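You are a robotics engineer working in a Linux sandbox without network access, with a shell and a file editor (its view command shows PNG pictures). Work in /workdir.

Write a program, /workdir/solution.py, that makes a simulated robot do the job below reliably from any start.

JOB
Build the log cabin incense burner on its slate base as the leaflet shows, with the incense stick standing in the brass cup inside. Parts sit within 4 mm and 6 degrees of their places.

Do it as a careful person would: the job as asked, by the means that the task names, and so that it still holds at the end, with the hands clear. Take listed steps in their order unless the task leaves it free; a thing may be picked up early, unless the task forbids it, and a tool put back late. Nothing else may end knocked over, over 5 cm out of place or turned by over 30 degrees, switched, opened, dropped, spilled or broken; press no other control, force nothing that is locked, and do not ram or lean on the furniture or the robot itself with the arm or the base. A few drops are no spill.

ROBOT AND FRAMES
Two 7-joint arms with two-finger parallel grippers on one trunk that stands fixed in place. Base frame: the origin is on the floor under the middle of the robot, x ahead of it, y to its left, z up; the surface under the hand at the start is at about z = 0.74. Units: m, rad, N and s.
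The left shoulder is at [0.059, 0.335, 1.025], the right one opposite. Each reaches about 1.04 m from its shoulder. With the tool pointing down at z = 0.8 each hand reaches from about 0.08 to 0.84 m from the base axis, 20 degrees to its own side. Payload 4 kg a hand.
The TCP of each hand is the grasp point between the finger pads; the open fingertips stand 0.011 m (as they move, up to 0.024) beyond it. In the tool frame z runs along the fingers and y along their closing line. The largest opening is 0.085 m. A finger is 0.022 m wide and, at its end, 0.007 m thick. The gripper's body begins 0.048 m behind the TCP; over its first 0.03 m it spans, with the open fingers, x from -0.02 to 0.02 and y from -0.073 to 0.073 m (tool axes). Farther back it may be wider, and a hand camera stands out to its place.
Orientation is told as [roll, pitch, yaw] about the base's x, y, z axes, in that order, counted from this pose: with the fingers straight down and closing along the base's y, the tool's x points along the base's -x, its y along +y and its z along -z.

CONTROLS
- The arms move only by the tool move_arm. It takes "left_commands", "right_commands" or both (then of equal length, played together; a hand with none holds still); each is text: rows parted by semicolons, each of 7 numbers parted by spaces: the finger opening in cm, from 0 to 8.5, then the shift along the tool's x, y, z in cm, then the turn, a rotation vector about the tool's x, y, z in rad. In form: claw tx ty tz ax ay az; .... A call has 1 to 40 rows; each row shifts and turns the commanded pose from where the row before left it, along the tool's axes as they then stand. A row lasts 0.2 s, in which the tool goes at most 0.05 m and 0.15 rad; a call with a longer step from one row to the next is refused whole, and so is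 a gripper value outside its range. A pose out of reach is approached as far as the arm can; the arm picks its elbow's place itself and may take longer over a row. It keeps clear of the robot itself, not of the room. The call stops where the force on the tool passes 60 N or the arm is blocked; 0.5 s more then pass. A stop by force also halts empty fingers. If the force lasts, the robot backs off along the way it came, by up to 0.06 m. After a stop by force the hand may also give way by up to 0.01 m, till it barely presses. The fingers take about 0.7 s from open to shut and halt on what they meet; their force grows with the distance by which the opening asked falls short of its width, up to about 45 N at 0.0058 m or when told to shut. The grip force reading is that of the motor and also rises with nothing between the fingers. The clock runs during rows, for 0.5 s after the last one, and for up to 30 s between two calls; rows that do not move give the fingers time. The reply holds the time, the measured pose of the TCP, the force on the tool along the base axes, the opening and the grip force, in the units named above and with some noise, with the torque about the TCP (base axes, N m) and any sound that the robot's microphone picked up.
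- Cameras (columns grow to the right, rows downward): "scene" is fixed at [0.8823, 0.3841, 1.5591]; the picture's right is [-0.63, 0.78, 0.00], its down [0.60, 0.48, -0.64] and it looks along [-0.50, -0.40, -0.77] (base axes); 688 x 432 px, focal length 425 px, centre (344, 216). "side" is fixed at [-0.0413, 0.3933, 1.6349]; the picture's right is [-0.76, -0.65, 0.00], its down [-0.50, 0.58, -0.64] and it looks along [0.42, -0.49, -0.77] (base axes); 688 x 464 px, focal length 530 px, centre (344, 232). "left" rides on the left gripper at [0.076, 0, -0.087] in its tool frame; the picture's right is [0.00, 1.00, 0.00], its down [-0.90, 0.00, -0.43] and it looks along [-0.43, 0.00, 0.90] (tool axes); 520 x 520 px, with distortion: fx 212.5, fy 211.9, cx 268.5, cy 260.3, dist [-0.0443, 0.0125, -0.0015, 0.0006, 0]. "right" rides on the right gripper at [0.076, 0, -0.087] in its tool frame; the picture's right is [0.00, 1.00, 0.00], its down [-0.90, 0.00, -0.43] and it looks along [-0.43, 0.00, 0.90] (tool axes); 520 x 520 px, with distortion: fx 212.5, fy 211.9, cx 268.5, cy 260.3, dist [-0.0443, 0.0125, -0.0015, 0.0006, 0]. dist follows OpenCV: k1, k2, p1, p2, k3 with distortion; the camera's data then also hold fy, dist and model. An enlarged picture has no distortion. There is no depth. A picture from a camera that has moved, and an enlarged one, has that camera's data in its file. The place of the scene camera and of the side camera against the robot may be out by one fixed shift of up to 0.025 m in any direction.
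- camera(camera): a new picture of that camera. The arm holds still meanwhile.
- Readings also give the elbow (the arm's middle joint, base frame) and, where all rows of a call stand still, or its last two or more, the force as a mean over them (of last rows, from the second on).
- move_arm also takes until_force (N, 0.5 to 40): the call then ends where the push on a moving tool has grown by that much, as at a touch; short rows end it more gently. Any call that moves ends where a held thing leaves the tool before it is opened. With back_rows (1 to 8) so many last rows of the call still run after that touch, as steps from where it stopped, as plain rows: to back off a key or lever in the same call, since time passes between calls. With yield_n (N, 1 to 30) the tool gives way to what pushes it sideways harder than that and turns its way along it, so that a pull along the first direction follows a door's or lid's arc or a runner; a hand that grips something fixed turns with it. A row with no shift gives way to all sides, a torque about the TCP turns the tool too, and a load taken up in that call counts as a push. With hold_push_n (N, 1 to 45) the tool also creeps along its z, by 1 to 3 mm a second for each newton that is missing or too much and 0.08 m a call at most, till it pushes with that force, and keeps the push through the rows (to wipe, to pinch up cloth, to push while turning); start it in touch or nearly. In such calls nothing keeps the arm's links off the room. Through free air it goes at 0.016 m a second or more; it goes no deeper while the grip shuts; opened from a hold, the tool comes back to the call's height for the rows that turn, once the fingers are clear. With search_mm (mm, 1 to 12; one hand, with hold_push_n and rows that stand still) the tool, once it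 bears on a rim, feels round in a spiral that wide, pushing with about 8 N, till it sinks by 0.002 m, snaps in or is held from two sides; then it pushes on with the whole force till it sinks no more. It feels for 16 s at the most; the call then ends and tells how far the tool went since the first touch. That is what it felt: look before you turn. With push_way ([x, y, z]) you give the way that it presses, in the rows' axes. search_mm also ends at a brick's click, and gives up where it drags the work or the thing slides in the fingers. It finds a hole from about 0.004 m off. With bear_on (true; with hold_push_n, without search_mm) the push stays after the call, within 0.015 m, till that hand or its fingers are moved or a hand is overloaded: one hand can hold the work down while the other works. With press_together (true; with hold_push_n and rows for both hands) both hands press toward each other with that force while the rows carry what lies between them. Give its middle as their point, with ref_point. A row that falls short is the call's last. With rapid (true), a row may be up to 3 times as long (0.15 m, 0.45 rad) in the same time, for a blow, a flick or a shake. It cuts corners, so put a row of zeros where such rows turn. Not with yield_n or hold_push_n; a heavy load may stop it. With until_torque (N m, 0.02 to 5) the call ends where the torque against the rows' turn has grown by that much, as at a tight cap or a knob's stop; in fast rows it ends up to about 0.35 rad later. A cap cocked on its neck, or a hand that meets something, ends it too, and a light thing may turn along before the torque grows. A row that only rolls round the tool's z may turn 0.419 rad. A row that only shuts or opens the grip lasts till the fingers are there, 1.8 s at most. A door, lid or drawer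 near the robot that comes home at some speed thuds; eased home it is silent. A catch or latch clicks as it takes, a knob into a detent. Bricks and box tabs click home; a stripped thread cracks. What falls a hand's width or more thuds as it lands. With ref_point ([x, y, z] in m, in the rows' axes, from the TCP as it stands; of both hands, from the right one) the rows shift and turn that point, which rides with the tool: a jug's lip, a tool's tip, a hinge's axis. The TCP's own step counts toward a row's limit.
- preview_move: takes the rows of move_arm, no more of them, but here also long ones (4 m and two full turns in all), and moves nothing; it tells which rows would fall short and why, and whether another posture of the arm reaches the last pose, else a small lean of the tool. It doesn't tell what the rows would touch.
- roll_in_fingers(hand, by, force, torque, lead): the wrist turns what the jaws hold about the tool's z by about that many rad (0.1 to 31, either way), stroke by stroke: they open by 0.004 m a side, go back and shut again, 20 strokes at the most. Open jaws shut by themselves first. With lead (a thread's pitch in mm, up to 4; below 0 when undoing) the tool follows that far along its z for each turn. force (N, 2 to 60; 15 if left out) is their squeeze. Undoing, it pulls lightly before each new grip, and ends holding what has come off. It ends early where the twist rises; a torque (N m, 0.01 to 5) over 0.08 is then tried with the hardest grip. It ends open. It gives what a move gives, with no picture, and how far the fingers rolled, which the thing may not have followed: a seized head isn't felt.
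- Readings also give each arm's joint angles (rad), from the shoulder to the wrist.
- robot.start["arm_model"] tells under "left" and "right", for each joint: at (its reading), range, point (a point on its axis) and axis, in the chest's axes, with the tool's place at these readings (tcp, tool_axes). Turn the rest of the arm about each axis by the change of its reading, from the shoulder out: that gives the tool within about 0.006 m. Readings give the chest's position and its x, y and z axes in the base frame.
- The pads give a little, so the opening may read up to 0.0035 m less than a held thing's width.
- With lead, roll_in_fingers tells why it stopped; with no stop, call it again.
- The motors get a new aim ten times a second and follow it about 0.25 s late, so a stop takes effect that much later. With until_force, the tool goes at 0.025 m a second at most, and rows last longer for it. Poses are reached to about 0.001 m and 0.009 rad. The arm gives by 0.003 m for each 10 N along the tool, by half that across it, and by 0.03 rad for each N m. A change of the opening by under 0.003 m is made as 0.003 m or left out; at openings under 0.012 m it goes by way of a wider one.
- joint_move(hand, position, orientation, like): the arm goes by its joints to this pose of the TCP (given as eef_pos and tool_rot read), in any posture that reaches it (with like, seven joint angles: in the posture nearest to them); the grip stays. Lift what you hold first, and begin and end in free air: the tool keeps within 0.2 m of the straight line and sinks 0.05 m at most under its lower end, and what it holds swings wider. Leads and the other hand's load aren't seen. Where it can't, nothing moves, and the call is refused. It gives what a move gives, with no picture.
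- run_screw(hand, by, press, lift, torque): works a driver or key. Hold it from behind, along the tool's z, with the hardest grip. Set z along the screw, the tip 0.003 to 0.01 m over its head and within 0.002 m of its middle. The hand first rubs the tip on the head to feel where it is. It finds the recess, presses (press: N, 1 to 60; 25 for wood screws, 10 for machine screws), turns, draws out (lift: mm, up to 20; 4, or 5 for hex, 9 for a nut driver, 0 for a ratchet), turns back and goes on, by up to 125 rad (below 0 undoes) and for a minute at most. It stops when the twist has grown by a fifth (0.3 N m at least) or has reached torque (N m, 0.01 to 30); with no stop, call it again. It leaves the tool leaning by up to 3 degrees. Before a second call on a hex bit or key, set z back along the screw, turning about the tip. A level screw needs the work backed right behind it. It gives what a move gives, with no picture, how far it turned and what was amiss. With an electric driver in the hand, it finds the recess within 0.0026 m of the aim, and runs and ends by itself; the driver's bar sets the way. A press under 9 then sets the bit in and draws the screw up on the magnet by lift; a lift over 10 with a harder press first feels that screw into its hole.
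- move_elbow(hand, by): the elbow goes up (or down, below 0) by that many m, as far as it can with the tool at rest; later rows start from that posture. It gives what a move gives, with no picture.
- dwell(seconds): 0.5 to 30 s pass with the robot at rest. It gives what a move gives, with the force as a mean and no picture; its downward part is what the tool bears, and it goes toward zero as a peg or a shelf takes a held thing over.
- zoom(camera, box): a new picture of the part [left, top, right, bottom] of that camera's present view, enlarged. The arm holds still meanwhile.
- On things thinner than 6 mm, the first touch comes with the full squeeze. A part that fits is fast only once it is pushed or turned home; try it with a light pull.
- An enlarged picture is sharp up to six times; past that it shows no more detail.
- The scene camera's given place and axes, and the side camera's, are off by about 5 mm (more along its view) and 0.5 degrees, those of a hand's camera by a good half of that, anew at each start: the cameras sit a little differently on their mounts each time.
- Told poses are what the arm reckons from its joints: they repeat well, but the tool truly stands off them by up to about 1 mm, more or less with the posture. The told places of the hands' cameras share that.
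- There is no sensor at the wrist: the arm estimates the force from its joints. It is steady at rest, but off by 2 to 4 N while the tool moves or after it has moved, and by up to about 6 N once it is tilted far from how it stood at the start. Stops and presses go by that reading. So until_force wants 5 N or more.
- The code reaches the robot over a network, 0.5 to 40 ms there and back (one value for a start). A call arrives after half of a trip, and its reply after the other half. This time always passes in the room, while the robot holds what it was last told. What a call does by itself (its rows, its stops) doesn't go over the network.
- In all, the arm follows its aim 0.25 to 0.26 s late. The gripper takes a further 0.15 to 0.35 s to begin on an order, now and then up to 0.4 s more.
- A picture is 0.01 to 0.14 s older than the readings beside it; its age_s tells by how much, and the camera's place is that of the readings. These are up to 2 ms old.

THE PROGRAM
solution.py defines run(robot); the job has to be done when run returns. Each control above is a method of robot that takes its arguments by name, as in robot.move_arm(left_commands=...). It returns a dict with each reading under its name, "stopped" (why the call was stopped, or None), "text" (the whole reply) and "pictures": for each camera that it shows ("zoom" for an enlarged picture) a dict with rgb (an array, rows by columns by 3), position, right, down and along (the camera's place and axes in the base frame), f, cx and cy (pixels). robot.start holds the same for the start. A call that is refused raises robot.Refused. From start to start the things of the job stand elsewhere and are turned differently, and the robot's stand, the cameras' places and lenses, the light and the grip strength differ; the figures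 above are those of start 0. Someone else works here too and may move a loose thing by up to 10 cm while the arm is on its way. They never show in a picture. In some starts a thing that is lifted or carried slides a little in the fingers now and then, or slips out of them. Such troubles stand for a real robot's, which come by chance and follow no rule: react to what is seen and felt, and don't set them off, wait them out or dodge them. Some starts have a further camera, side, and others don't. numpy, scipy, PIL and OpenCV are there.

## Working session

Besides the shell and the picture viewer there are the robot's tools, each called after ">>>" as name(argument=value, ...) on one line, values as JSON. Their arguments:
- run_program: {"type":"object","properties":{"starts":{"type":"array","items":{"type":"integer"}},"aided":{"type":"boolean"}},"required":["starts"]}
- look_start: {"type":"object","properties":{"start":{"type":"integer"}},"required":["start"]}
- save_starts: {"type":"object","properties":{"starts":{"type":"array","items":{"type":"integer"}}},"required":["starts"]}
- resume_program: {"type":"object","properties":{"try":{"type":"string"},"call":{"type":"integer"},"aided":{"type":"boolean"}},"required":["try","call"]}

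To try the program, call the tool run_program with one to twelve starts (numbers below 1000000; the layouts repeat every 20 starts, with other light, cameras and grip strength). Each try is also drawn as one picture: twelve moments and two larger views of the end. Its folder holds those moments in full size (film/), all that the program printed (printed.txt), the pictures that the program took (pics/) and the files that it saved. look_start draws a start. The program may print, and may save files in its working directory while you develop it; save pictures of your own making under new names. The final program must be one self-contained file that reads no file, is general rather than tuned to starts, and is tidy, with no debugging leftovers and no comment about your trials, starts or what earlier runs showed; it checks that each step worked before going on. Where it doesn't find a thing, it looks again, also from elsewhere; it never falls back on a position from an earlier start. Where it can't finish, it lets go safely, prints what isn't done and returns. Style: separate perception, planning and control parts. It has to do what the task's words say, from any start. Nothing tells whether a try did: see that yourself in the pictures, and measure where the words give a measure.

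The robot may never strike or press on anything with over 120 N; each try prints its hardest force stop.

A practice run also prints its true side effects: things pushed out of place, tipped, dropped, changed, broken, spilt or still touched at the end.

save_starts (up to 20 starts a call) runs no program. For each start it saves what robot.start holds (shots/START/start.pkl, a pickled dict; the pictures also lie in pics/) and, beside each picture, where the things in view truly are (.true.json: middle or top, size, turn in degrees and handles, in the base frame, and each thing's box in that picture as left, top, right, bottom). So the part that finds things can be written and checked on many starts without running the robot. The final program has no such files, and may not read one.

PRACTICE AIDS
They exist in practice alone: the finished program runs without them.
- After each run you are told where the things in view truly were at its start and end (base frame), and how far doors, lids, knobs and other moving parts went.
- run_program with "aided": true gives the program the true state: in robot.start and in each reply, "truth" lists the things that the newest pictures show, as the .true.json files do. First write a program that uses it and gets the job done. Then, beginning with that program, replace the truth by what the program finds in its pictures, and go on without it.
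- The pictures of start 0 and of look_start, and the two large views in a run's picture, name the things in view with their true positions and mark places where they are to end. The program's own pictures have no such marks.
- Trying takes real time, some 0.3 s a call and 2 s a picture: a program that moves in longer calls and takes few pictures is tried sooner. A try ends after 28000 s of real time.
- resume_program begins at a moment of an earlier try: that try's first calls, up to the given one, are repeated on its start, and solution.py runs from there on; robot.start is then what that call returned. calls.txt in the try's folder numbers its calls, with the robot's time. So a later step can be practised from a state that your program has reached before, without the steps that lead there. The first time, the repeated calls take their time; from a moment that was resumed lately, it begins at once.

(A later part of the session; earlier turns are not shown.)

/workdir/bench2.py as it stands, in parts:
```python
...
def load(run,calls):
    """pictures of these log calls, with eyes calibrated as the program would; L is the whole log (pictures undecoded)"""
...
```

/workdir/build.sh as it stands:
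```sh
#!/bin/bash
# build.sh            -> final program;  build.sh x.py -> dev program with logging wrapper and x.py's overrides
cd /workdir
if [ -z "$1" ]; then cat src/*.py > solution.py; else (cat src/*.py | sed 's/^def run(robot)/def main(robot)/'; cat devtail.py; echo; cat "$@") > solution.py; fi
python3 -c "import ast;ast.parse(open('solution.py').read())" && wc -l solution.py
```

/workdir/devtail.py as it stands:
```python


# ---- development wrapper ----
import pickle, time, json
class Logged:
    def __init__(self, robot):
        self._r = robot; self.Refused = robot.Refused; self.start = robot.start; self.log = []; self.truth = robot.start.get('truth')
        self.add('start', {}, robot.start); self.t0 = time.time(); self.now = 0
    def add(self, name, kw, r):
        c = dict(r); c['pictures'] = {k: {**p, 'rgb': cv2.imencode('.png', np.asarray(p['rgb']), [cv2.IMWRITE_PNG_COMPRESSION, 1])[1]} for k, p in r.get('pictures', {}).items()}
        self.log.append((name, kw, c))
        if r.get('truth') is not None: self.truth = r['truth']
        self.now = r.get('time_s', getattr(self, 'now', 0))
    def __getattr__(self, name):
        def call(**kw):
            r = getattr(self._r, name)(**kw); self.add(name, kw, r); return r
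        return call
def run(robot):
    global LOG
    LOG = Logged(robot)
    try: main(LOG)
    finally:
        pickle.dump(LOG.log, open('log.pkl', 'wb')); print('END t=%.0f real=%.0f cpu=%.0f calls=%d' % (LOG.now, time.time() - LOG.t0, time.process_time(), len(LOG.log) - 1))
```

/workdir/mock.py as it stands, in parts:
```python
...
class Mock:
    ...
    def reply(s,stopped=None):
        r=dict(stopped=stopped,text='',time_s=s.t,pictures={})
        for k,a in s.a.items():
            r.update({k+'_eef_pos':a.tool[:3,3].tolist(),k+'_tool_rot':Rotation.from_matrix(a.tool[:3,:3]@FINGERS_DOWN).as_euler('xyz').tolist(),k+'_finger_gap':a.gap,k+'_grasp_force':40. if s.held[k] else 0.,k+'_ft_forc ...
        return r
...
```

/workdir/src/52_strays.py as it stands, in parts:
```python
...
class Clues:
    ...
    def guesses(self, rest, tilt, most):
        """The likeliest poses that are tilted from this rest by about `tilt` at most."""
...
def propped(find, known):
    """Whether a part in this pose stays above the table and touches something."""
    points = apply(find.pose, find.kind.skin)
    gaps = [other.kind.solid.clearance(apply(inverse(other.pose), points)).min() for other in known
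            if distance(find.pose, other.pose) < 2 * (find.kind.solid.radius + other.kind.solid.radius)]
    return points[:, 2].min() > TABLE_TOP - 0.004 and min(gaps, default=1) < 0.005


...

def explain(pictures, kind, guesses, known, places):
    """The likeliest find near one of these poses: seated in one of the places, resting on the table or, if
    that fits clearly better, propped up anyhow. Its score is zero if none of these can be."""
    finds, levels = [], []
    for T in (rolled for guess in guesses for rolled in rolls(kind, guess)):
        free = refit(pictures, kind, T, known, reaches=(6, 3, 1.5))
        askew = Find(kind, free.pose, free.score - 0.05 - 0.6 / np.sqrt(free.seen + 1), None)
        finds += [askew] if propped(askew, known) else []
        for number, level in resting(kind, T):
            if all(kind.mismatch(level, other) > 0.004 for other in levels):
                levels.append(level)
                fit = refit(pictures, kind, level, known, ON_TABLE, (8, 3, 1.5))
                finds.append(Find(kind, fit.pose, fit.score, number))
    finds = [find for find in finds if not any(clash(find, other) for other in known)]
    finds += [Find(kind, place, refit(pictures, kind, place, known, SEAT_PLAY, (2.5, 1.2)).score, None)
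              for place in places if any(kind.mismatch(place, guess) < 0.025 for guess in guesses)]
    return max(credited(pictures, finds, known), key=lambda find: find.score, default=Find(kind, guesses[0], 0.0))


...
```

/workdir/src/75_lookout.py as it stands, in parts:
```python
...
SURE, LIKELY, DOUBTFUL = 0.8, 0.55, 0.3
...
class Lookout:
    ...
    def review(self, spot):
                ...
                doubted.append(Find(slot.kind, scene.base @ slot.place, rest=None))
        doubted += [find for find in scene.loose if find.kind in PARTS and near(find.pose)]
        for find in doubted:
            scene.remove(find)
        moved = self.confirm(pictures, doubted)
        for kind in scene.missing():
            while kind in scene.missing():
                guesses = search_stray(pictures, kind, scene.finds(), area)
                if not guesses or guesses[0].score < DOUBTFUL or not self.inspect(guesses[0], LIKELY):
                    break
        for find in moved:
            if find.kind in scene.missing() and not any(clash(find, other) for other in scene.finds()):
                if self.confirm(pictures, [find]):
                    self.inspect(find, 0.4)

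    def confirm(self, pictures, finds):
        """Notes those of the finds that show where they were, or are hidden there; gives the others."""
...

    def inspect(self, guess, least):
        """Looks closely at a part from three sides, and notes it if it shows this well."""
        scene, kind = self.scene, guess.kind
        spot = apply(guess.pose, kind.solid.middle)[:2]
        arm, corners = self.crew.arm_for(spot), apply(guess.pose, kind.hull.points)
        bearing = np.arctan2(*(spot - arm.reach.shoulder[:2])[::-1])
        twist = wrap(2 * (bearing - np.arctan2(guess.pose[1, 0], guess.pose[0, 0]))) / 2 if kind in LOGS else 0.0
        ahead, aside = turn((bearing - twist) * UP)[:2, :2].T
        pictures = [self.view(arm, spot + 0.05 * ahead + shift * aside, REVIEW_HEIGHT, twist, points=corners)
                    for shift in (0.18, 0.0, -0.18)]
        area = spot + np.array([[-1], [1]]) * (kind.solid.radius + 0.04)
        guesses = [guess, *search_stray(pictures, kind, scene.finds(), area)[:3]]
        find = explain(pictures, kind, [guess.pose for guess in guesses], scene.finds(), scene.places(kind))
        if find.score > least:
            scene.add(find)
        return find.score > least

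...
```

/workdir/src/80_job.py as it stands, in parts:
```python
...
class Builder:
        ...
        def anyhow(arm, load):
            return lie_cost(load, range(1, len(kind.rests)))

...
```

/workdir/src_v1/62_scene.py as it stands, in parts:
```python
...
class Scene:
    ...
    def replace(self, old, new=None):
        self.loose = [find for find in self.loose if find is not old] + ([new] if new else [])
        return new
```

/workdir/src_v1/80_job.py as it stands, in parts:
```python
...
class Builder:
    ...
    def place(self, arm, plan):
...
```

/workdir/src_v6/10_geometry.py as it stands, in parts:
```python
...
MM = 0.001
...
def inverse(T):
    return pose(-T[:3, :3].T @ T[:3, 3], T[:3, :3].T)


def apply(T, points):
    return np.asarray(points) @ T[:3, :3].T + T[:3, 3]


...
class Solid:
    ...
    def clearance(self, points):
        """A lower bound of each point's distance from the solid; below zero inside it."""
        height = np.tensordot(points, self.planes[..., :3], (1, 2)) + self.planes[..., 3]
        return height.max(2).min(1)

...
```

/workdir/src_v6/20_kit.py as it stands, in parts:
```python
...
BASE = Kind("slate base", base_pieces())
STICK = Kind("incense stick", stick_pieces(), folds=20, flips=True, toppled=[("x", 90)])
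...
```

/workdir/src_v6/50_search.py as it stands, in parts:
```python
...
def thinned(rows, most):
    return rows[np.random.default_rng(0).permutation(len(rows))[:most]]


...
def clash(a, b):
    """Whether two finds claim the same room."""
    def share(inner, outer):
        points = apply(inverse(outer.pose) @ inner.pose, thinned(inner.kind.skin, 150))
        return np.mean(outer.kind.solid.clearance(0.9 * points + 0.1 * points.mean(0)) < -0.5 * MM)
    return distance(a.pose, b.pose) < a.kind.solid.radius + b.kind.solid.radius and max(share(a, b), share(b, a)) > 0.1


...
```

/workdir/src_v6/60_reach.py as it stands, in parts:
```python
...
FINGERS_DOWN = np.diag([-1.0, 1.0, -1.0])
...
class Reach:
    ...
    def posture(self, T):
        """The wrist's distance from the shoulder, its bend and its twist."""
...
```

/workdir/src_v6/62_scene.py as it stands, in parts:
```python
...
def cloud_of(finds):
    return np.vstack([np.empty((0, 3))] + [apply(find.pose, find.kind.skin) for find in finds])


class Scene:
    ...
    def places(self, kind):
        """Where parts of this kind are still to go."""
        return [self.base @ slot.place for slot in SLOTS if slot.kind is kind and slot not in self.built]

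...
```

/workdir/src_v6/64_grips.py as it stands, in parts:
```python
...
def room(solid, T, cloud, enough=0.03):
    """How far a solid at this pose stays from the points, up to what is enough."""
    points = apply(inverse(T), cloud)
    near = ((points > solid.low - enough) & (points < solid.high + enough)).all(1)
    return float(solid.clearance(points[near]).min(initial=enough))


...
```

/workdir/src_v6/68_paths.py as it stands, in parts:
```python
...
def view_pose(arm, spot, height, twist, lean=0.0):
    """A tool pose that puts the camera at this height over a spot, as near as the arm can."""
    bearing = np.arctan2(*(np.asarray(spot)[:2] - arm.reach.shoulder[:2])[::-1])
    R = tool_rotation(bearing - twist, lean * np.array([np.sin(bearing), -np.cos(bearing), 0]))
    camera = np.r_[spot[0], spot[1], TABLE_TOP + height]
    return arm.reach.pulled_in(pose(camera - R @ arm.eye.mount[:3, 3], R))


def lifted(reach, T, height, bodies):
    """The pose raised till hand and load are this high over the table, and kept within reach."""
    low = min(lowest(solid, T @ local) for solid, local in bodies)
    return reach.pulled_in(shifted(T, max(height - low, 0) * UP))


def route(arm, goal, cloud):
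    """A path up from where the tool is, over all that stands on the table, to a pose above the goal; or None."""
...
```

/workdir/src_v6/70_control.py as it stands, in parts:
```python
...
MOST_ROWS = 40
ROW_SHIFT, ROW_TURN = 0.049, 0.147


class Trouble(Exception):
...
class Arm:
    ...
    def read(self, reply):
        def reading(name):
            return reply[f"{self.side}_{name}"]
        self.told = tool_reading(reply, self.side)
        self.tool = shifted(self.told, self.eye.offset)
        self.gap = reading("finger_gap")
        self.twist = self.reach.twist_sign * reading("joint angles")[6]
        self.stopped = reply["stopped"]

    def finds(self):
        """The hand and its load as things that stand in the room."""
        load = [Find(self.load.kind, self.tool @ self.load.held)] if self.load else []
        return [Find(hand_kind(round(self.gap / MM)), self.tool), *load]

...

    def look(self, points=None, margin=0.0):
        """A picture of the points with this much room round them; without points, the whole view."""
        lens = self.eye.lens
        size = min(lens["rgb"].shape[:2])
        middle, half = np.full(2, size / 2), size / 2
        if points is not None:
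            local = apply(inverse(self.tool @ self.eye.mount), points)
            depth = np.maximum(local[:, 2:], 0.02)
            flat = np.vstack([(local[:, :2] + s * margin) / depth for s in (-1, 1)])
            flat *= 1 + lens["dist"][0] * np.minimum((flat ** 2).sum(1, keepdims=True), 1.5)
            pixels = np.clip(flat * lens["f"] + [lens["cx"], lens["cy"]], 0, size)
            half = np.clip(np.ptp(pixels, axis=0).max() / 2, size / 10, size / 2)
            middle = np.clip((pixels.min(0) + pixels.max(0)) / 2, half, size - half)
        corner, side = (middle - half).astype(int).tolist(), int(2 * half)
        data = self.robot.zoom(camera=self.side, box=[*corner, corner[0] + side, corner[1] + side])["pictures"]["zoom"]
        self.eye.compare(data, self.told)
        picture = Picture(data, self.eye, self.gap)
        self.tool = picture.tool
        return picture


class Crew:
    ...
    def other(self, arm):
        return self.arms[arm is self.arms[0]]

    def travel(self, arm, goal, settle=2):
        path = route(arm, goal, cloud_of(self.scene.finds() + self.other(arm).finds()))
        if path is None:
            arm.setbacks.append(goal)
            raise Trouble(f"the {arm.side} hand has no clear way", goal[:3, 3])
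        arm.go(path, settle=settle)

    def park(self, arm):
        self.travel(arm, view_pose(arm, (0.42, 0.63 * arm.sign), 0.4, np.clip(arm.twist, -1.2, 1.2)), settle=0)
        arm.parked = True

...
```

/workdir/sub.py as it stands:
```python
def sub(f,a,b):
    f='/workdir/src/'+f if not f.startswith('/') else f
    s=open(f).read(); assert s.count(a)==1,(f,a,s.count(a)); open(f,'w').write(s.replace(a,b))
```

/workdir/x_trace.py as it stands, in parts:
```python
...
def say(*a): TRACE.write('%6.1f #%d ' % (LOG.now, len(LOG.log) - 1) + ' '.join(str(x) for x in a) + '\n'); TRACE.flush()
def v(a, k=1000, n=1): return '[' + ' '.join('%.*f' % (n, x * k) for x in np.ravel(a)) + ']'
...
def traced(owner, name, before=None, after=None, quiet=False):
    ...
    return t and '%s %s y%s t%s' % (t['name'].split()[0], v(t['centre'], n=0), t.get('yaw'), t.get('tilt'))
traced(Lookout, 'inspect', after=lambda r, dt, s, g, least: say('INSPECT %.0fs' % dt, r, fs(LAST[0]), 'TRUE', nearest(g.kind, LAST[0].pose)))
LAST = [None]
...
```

```bash
cd /workdir && export OMP_NUM_THREADS=1; python3 - <<'E'
from sub import sub
sub('70_control.py','''ROW_SHIFT, ROW_TURN = 0.049, 0.147
''','''ROW_SHIFT, ROW_TURN = 0.049, 0.147
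PARKED_JOINTS = (-0.7, 0.2, 0.0, 1.6, 0.0, 1.35)
''')
sub('70_control.py','''        self.stopped = reply["stopped"]
''','''        self.wound = abs(reading("joint angles")[2]) > 1.5
        self.stopped = reply["stopped"]
''')
sub('70_control.py','''    def look(self, points=None, margin=0.0):
''','''    def unwind(self):
        """Brings the parked arm back to its plain posture, as a wound-up shoulder runs into its stop."""
        orientation = Rotation.from_matrix(self.told[:3, :3] @ FINGERS_DOWN).as_euler("xyz")
        like = [*PARKED_JOINTS, float(self.reach.twist_sign * self.reach.posture(self.tool)[2])]
        with contextlib.suppress(self.robot.Refused):
            self.read(self.robot.joint_move(hand=self.side, position=self.told[:3, 3].tolist(),
                                            orientation=orientation.tolist(), like=like))

    def look(self, points=None, margin=0.0):
''')
sub('70_control.py','''    def travel(self, arm, goal, settle=2):
        path = route(arm, goal, cloud_of(self.scene.finds() + self.other(arm).finds()))
''','''    def travel(self, arm, goal, settle=2):
        """Takes the tool to a pose above the goal; an arm that has wound up goes by its parking place."""
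        if arm.wound:
            self.cross(arm, parking(arm))
            arm.unwind()
        self.cross(arm, goal, settle)

    def cross(self, arm, goal, settle=0):
        path = route(arm, goal, cloud_of(self.scene.finds() + self.other(arm).finds()))
''')
sub('70_control.py','''        self.travel(arm, view_pose(arm, (0.42, 0.63 * arm.sign), 0.4, np.clip(arm.twist, -1.2, 1.2)), settle=0)
''','''        self.cross(arm, parking(arm))
''')
sub('68_paths.py','''def lifted(''','''def parking(arm):
    return view_pose(arm, (0.42, 0.63 * arm.sign), 0.4, np.clip(arm.twist, -1.2, 1.2))


def lifted(''')
sub('50_search.py','''    """Whether two finds claim the same room."""
    def share(inner, outer):
        points = apply(inverse(outer.pose) @ inner.pose, thinned(inner.kind.skin, 150))
        return np.mean(outer.kind.solid.clearance(0.9 * points + 0.1 * points.mean(0)) < -0.5 * MM)
''','''    """Whether two finds claim the same room; the base's cup is hollow for the stick."""
    def share(inner, outer):
        points = apply(inverse(outer.pose) @ inner.pose, thinned(inner.kind.skin, 150))
        points = 0.9 * points + 0.1 * points.mean(0)
        in_cup = (inner.kind is STICK and outer.kind is BASE) & (np.linalg.norm(points[:, :2], axis=1) < 0.011)
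        return np.mean((outer.kind.solid.clearance(points) < -0.5 * MM) & ~in_cup)
''')
sub('52_strays.py','''def explain(pictures, kind, guesses, known, places):
    """The likeliest find near one of these poses: seated in one of the places, resting on the table or, if
    that fits clearly better, propped up anyhow. Its score is zero if none of these can be."""
''','''def explain(pictures, kind, guesses, known, places, doubted=()):
    """The likeliest find near one of these poses: seated in one of the places, resting on the table or, if that
    fits clearly better, propped up on a known or doubted thing. Its score is zero if none of these can be."""
''')
sub('52_strays.py','if propped(askew, known) else','if propped(askew, [*known, *doubted]) else')
sub('75_lookout.py','not self.inspect(guesses[0], LIKELY):','not self.inspect(guesses[0], LIKELY, moved):')
sub('75_lookout.py','''                if self.confirm(pictures, [find]):
                    self.inspect(find, 0.4)
''','''                if self.confirm(pictures, [find]):
                    self.inspect(find, 0.4, [other for other in moved if other is not find])
''')
sub('75_lookout.py','def inspect(self, guess, least):','def inspect(self, guess, least, doubted=()):')
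sub('75_lookout.py','''        find = explain(pictures, kind, [guess.pose for guess in guesses], scene.finds(), scene.places(kind))
''','''        find = explain(pictures, kind, [guess.pose for guess in guesses], scene.finds(), scene.places(kind), doubted)
''')
s=open('x_trace.py').read()
s=s.replace("after=lambda r, dt, s, g, least: say('INSPECT","after=lambda r, dt, s, g, *a: say('INSPECT")
s+='''
traced(Arm, 'unwind', before=lambda s: say('UNWIND', s.side, v(LOG.log[-1][2].get(s.side + '_joint angles', [0]), 1, 2)), after=lambda r, dt, s: say('unwound', LOG.log[-1][0], v(LOG.log[-1][2].get(s.side + '_joint angles', [0]), 1, 2), LOG.log[-1][2].get('stopped')))
'''
open('x_trace.py','w').write(s)
E
awk 'length>120' src/*.py; grep -n "#45[0-9]\|#46[0-9]\|#47[0-5]" runs/024_start66/trace.txt | cut -c1-150 | grep -v "   fit"; grep -n "DROP doorway" -A12 runs/024_start42/trace.txt | cut -c1-170;  grep -n "LANDING\|PICK" runs/024_start42/trace.txt | tail -8 | cut -c1-170
```

```text
383: 809.3 #454   move right True  left [1.1 1.1 0.0] 0.3deg F [3.3 -1.6 3.0] gap 40.5 sq 0
384: 810.5 #455   grasp #18 gap 26.0 sq 26
388: 813.2 #458 handed to right [354 -243 942] [-0.60 0.37 -0.71]
389: 818.2 #459 LANDING 0s gable 1.00 [390 -180 772] r0;
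393: 830.8 #464   move right False stopped in row 1 (right hand): the force on the tool changed by as much as was asked; the  left [0.5 -0.2 -1.8] 0.3
394: 841.6 #472    stray 4s gable -> gable 0.94 [389 -179 771] rNone up[-0.00 -0.00 1.00];
395: 841.6 #472    explain gable 0.93 [389 -179 771] r0;
396: 841.6 #472 INSPECT 5s True gable 0.93 [389 -179 771] r0; TRUE cabin [389 -178 772] y-90.0 t0
397: 841.6 #472 PICK 0s right gable 0.93 [389 -179 771] r0; of 108 z [-0.00 0.00 -1.00] open 40 cost 0.5
260: 489.8 #295 DROP doorway row 28 of 38 at [474 101 907]
261- 490.9 #296 TROUBLE the doorway slipped out of the fingers [474 101 907] 8.3s after grasp []
262- 492.0 #297 REVIEW [474 101]
263- 506.1 #306    fit fitted slate base s0.84 n1003 d [0.5 0.5 -0.4] [0.1 -0.0 0.1]
264- 506.1 #306    MOVED incense stick 1.00 [489 61 774] rNone up[0.00 0.00 1.00];
265- 506.1 #306    stray 4s doorway -> doorway 0.72 [481 72 785] rNone up[0.96 0.02 0.29];
266- 516.9 #312    stray 7s doorway -> doorway 0.68 [481 71 784] rNone up[0.96 0.01 0.29];
267- 516.9 #312    explain doorway 0.60 [481 71 784] rNone up[0.96 0.01 0.29];
268- 516.9 #312 INSPECT 8s True doorway 0.60 [481 71 784] rNone up[0.96 0.01 0.29]; TRUE cabin [482 73 785] y111.0 t72
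269- 516.9 #312    stray 1s incense stick -> incense stick 0.82 [492 63 775] rNone up[-0.40 0.10 0.91];
270- 533.4 #318    stray 2s incense stick -> incense stick 0.93 [493 61 775] rNone up[-0.03 0.29 0.96];
271- 533.4 #318    explain incense stick 0.27 [489 61 774] rNone up[0.00 0.00 1.00];
272- 533.4 #318 INSPECT 3s False incense stick 0.27 [489 61 774] rNone up[0.00 0.00 1.00]; TRUE incense [494 62 775] y39.0 t19
214: 424.6 #252 PICK 0s left long log 0.79 [338 350 753] r0; of 216 z [-0.10 -0.20 -0.97] open 41 cost 2.2
233: 445.4 #269 PICK 0s left long log 0.70 [459 356 753] r0; of 216 z [0.11 -0.20 -0.97] open 35 cost 5.4
252: 465.9 #286 PICK 0s right doorway 0.64 [271 115 769] r0; of 12 z [-0.00 -0.00 -1.00] open 52 cost 3.0
402: 966.6 #585 PICK 3s none 964
403: 966.6 #585 PICK 1s none 322
404: 966.6 #585 PICK 3s none 964
406: 966.6 #585 PICK 3s right doorway 0.62 [481 72 784] rNone up[0.96 0.01 0.29]; of 964 z [-0.03 0.04 -1.00] open 16 cost 7.2
419: 987.9 #592 LANDING 0s doorway 1.00 [298 60 761] r4 up[1.00 0.00 -0.07];
```

```bash
cd /workdir && export OMP_NUM_THREADS=1; rm -f resume.pkl; python3 mkresume.py 024_start66 472 10 && python3 mkresume.py 024_start42 619 9 && ./build.sh x_trace.py x_resume.py
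```

```text
[0, 1, 2, 3, 4, 5, 6, 7, 8, 9, 11] ['roof', 'chimney', 'gable', 'leaflet']
[0, 1, 2, 3, 4, 5, 6, 7, 8] ['gable', 'gable', 'roof', 'chimney', 'leaflet']
2251 solution.py
```

>>> resume_program(try="024_start66", call=472, aided=true)

```text
start 66: the program ran to its end; ended at 977 s after 84 calls; force stops 0; side effects: none; picture: runs/025_start66/film.png
truly, at the start (base frame, m): slate base middle [0.506, 0.064, 0.754], turned 13.0 degrees; incense stick middle [0.519, -0.117, 0.755], turned -152.0 degrees; short notched log middle [0.357, -0.425, 0.753], turned -153.0 degrees; long notched log middle [0.293, 0.383, 0.753], turned -91.0 degrees; short notched log middle [0.313, -0.158, 0.753], turned 3.0 degrees; long notched log middle [0.343, 0.348, 0.753], turned -88.0 degrees; short notched log middle [0.332, -0.249, 0.753], turned 2.0 degrees; long notched log middle [0.408, 0.382, 0.753], turned -86.0 degrees; short notched log middle [0.296, -0.321, 0.753], turned 2.0 degrees; long notched log middle [0.476, 0.344, 0.753], turned -97.0 degrees; cabin gable middle [0.572, 0.309, 0.772], turned 96.0 degrees; cabin gable middle [0.717, 0.307, 0.772], turned 94.0 degrees; cabin doorway middle [0.267, -0.009, 0.768], turned 173.0 degrees; cabin roof middle [0.546, -0.252, 0.786], turned -87.0 degrees; stone chimney middle [0.306, 0.055, 0.757], turned -135.0 degrees
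truly, at the end (base frame, m): slate base middle [0.506, 0.064, 0.754], turned 13.0 degrees; incense stick middle [0.503, 0.078, 0.774], turned -126.0 degrees; short notched log middle [0.436, 0.063, 0.795], turned -77.0 degrees; long notched log middle [0.493, 0.127, 0.808], turned -168.0 degrees; short notched log middle [0.572, 0.093, 0.769], turned 103.0 degrees; long notched log middle [0.514, 0.029, 0.808], turned -168.0 degrees; short notched log middle [0.435, 0.063, 0.769], turned -77.0 degrees; long notched log middle [0.492, 0.126, 0.782], turned -167.0 degrees; short notched log middle [0.572, 0.093, 0.795], turned 102.0 degrees; long notched log middle [0.514, 0.029, 0.782], turned 13.0 degrees; cabin gable middle [0.435, 0.062, 0.84], turned -77.0 degrees; cabin gable middle [0.572, 0.093, 0.84], turned 103.0 degrees; cabin doorway middle [0.521, -0.001, 0.784], turned 12.0 degrees; cabin roof middle [0.504, 0.078, 0.861], turned -167.0 degrees; stone chimney middle [0.505, 0.078, 0.91], turned -168.0 degrees
the cabin is built
END t=977 real=211 cpu=15 calls=84
```

```bash
cd /workdir && grep -v "   fit" runs/025_start66/trace.txt | cut -c1-190
```

```text
 842.7 #1 PICK 0s right gable 1.00 [390 -178 772] r0; of 108 z [0.00 0.00 -1.00] open 40 cost 0.4
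 850.7 #6   move right True  left [-0.1 0.6 -0.3] 0.2deg F [1.0 -0.3 1.1] gap 40.0 sq 0
 852.0 #7   grasp #1 gap 26.0 sq 26
 860.7 #15   move right True  left [-0.4 0.1 0.2] 0.4deg F [1.3 0.9 -0.2] gap 26.0 sq 26
 863.3 #18    explain gable 0.81 [435 62 839] rNone up[-0.00 0.00 1.00];
 864.9 #19 REVIEW [504 77]
 870.9 #21 UNWIND left [1.58 -0.41 1.87 1.62 0.40 1.40 -0.77]
 877.2 #22 unwound joint_move [-0.65 0.21 -0.02 1.60 0.01 1.33 -0.38] None
 886.2 #30    MOVED incense stick 1.00 [504 78 773] rNone up[-0.00 -0.00 1.00];
 886.2 #30    stray 2s incense stick -> incense stick 0.85 [505 79 774] rNone up[0.05 -0.12 0.99];
 895.2 #36    stray 3s incense stick -> incense stick 0.96 [504 79 774] rNone up[-0.04 0.02 -1.00];
 895.2 #36    explain incense stick 0.94 [504 78 773] rNone up[-0.00 -0.00 1.00];
 895.2 #36 INSPECT 3s True incense stick 0.94 [504 78 773] rNone up[-0.00 -0.00 1.00]; TRUE incense [503 78 774] y-126.0 t0
 895.2 #36 reviewed 6s built 12 missing []
 895.2 #36 PICK 0s right roof 1.00 [546 -252 786] r0; of 12 z [0.00 0.00 -1.00] open 46 cost 1.0
 915.8 #44   move right True  left [0.1 -0.2 0.4] 0.4deg F [1.1 0.6 0.8] gap 46.5 sq 0
 918.4 #45   grasp #2 gap 32.0 sq 26
 930.5 #53   move right True  left [-1.0 -0.2 -0.1] 0.4deg F [1.5 1.3 -0.8] gap 32.0 sq 26
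 933.1 #56    explain roof 0.97 [504 77 860] rNone up[-0.00 -0.00 1.00];
 933.1 #56 PICK 0s right chimney 1.00 [306 55 757] r0; of 48 z [0.00 0.00 -1.00] open 46 cost 0.3
 942.0 #61   move right True  left [0.5 0.2 -0.1] 0.2deg F [1.5 0.9 0.9] gap 46.5 sq 0
 944.2 #62   grasp #3 gap 32.0 sq 25
 954.0 #70   move right True  left [-0.4 -0.3 -1.1] 0.5deg F [0.9 0.3 2.7] gap 32.0 sq 26
 956.6 #73    explain chimney 0.94 [505 77 908] rNone up[0.00 -0.00 1.00];
 958.1 #74 REVIEW [505 77]
 972.8 #83 reviewed 1s built 14 missing []
```

>>> resume_program(try="024_start42", call=619, aided=true)

```text
start 42: the program ran to its end; ended at 1371 s after 200 calls; force stops 0; side effects: none; picture: runs/026_start42/film.png
truly, at the start (base frame, m): slate base middle [0.502, 0.068, 0.754], turned 114.0 degrees; incense stick middle [0.566, -0.104, 0.755], turned 27.0 degrees; short notched log middle [0.35, -0.152, 0.753], turned 9.0 degrees; long notched log middle [0.275, 0.296, 0.753], turned -100.0 degrees; short notched log middle [0.313, -0.227, 0.753], turned -1.0 degrees; long notched log middle [0.338, 0.351, 0.753], turned -94.0 degrees; short notched log middle [0.34, -0.27, 0.753], turned 0.0 degrees; long notched log middle [0.399, 0.356, 0.753], turned -93.0 degrees; short notched log middle [0.303, -0.438, 0.753], turned 78.0 degrees; long notched log middle [0.46, 0.357, 0.753], turned -84.0 degrees; cabin gable middle [0.521, 0.347, 0.772], turned -89.0 degrees; cabin gable middle [0.581, 0.431, 0.772], turned -93.0 degrees; cabin doorway middle [0.271, 0.116, 0.768], turned -101.0 degrees; cabin roof middle [0.556, -0.284, 0.786], turned -103.0 degrees; stone chimney middle [0.315, -0.046, 0.757], turned -165.0 degrees
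truly, at the end (base frame, m): slate base middle [0.502, 0.068, 0.754], turned 114.0 degrees; short notched log middle [0.519, -0.001, 0.769], turned 25.0 degrees; long notched log middle [0.445, 0.041, 0.782], turned -65.0 degrees; short notched log middle [0.52, -0.001, 0.795], turned 24.0 degrees; long notched log middle [0.536, 0.083, 0.808], turned -66.0 degrees; short notched log middle [0.461, 0.126, 0.795], turned 25.0 degrees; long notched log middle [0.536, 0.083, 0.782], turned -65.0 degrees; short notched log middle [0.462, 0.126, 0.769], turned 25.0 degrees; long notched log middle [0.445, 0.041, 0.808], turned -66.0 degrees; cabin gable middle [0.519, -0.002, 0.84], turned -156.0 degrees; cabin gable middle [0.461, 0.126, 0.84], turned -156.0 degrees; cabin doorway middle [0.564, 0.096, 0.784], turned 114.0 degrees; cabin roof middle [0.49, 0.063, 0.861], turned -66.0 degrees; stone chimney middle [0.49, 0.063, 0.91], turned 114.0 degrees
the cabin is built
END t=1371 real=608 cpu=71 calls=200
```

```bash
cd /workdir && grep -v "   fit" runs/026_start42/trace.txt | cut -c1-190 | head -60; python3 - <<'E'
import pickle
L=pickle.load(open('runs/026_start42/log.pkl','rb'))
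print([(i,t['centre'],t['tilt']) for i,(n,k,r) in enumerate(L) for t in r.get('truth') or [] if 'stick' in t['name']][-3:])
E
```

```text
1035.1 #1 REVIEW [380 0]
1042.7 #9    MOVED incense stick 1.00 [489 61 774] rNone up[0.00 0.00 1.00];
1042.7 #9    stray 4s doorway -> doorway 0.91 [298 59 761] rNone up[1.00 -0.01 -0.08];
1053.7 #15    stray 5s doorway -> doorway 0.90 [298 60 761] rNone up[1.00 -0.00 -0.07];
1053.7 #15    explain doorway 0.86 [298 60 761] r4 up[1.00 -0.00 -0.07];
1053.7 #15 INSPECT 6s True doorway 0.86 [298 60 761] r4 up[1.00 -0.00 -0.07]; TRUE cabin [299 61 761] y0.0 t94
1053.7 #15    stray 2s incense stick -> incense stick 0.85 [494 62 774] rNone up[0.23 -0.16 0.96];
1068.2 #21    stray 3s incense stick -> incense stick 0.95 [493 61 774] rNone up[-0.29 -0.09 -0.95];
1068.2 #21    explain incense stick 0.85 [494 62 774] rNone up[-0.15 -0.29 0.94];
1068.2 #21 INSPECT 3s True incense stick 0.85 [494 62 774] rNone up[-0.15 -0.29 0.94]; TRUE incense [494 62 775] y38.0 t21
1068.2 #21 reviewed 16s built 8 missing [] doorway 0.86 [298 60 761] r4 up[1.00 -0.00 -0.07]; incense stick 0.85 [494 62 774] rNone up[-0.15 -0.29 0.94];
1068.2 #21 PICK 2s left incense stick 0.85 [494 62 774] rNone up[-0.15 -0.29 0.94]; of 240 z [-0.09 0.22 -0.97] open 22 cost 2.2
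1080.2 #26   move left True  left [0.0 0.5 -0.2] 0.1deg F [-0.6 0.5 -0.5] gap 22.0 sq 0
1081.3 #27   grasp #1 gap 13.6 sq 26
1087.9 #35   move left True  left [-0.1 0.6 -0.5] 0.4deg F [-0.1 1.8 2.7] gap 13.6 sq 27
1090.5 #38    explain incense stick 0.87 [490 61 773] rNone up[0.00 0.00 1.00];
1090.5 #38 PICK 0s none 12
1090.5 #38 PICK 1s none 964
1090.5 #38 PICK 2s right doorway 0.86 [298 60 761] r4 up[1.00 -0.00 -0.07]; of 322 z [0.19 0.00 -0.98] open 44 cost 2.6
1107.3 #44   move right True  left [-0.5 -0.1 0.4] 0.4deg F [0.5 -0.4 0.7] gap 44.4 sq 0
1108.6 #45   grasp #2 gap 29.9 sq 28
1108.6 #46 HANDOVER from right
1108.6 #46 handed to right [275 61 777] [0.19 -0.01 -0.98]
1108.6 #46 LANDING 0s doorway 1.00 [390 -148 761] r4 up[1.00 0.00 -0.07];
1117.9 #50   move right True  left [-0.1 -0.4 -1.7] 0.4deg F [-0.7 -1.3 3.6] gap 29.9 sq 27
1128.9 #58    stray 6s doorway -> doorway 0.75 [390 -148 761] rNone up[1.00 0.00 -0.08];
1128.9 #58    explain doorway 0.74 [390 -148 761] r4 up[1.00 0.00 -0.07];
1128.9 #58 INSPECT 6s True doorway 0.74 [390 -148 761] r4 up[1.00 0.00 -0.07]; TRUE cabin [391 -148 761] y-90.0 t94
1128.9 #58 PICK 0s none 12
1128.9 #58 PICK 1s right doorway 0.74 [390 -148 761] r4 up[1.00 0.00 -0.07]; of 964 z [0.00 0.70 -0.72] open 22 cost 2.7
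1144.3 #63   move right True  left [0.3 0.2 0.3] 0.4deg F [-1.6 0.1 2.1] gap 22.0 sq 0
1145.6 #64   grasp #3 gap 8.1 sq 26
1145.6 #65 LANDING 0s doorway 1.00 [390 -120 768] r0;
1162.7 #70   move right True  left [-0.2 0.1 -1.4] 0.1deg F [-0.1 -0.7 5.7] gap 8.1 sq 26
1173.2 #78    stray 6s doorway -> doorway 0.85 [390 -119 769] rNone up[0.00 -0.01 1.00];
1173.2 #78    explain doorway 0.86 [390 -119 769] r0;
1173.2 #78 INSPECT 7s True doorway 0.86 [390 -119 769] r0; TRUE cabin [392 -120 768] y-30.0 t0
1173.2 #78 PICK 0s left doorway 0.86 [390 -119 769] r0; of 12 z [-0.00 -0.00 -1.00] open 52 cost 3.0
1192.7 #84   move left True  left [-0.3 0.2 -0.4] 0.2deg F [0.5 0.7 -2.1] gap 51.6 sq 0
1194.0 #85   grasp #4 gap 38.0 sq 24
1208.3 #94   move left True  left [-0.1 -0.2 -0.5] 0.2deg F [-1.2 1.1 0.9] gap 38.0 sq 25
1210.9 #97    explain doorway 0.83 [563 94 784] rNone up[0.00 0.01 1.00];
1210.9 #97 PICK 0s left gable 1.00 [581 431 772] r0; of 108 z [0.00 0.00 -1.00] open 40 cost 0.2
1217.9 #102   move left True  left [-0.5 -0.2 0.3] 0.4deg F [1.0 0.6 -0.8] gap 40.0 sq 0
1219.7 #103   grasp #5 gap 26.1 sq 28
1228.9 #111   move left True  left [0.4 0.9 0.0] 0.3deg F [0.5 -1.2 -0.6] gap 26.1 sq 27
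1231.5 #114    explain gable 0.91 [461 125 840] rNone up[0.00 -0.00 1.00];
1231.5 #114 PICK 0s left gable 1.00 [524 349 772] r0; of 108 z [0.00 0.00 -1.00] open 40 cost 0.2
1238.6 #119   move left True  left [-0.9 0.3 0.5] 0.3deg F [-0.8 1.0 -2.7] gap 40.0 sq 0
1239.7 #120   grasp #6 gap 26.1 sq 28
1250.1 #128   move left True  left [0.0 0.3 -0.1] 0.4deg F [0.3 0.5 -2.8] gap 26.1 sq 27
1252.7 #131    explain gable 0.92 [519 -3 840] rNone up[-0.00 -0.00 1.00];
1254.1 #132 REVIEW [490 61]
1263.1 #140    MOVED incense stick 1.00 [489 61 773] rNone up[0.00 -0.00 1.00];
1263.1 #140    MOVED doorway 1.00 [563 95 784] rNone up[0.00 -0.00 1.00];
1263.1 #140    stray 4s doorway -> doorway 0.83 [562 95 784] rNone up[0.01 0.00 1.00];
1275.5 #146    stray 8s doorway -> doorway 0.87 [563 95 783] rNone up[0.01 -0.00 1.00];
1275.5 #146    explain doorway 0.75 [563 95 784] rNone up[0.00 -0.00 1.00];
1275.5 #146 INSPECT 9s True doorway 0.75 [563 95 784] rNone up[0.00 -0.00 1.00]; TRUE cabin [564 96 784] y114.0 t0
1275.5 #146    stray 2s incense stick -> incense stick 0.87 [490 61 773] rNone up[-0.01 0.01 1.00];
[(198, [0.491, 0.062, 0.774], 0), (199, [0.491, 0.062, 0.774], 0), (200, [0.491, 0.062, 0.774], 0)]
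```

```bash
cd /workdir && ./build.sh x_trace.py && rm -rf src_v6 && cp -r src src_v6 && df -h /workdir | tail -1 && du -sh runs
```

```text
2238 solution.py
/dev/vda        252G   10G   72G  13% /
7.8G	runs
```

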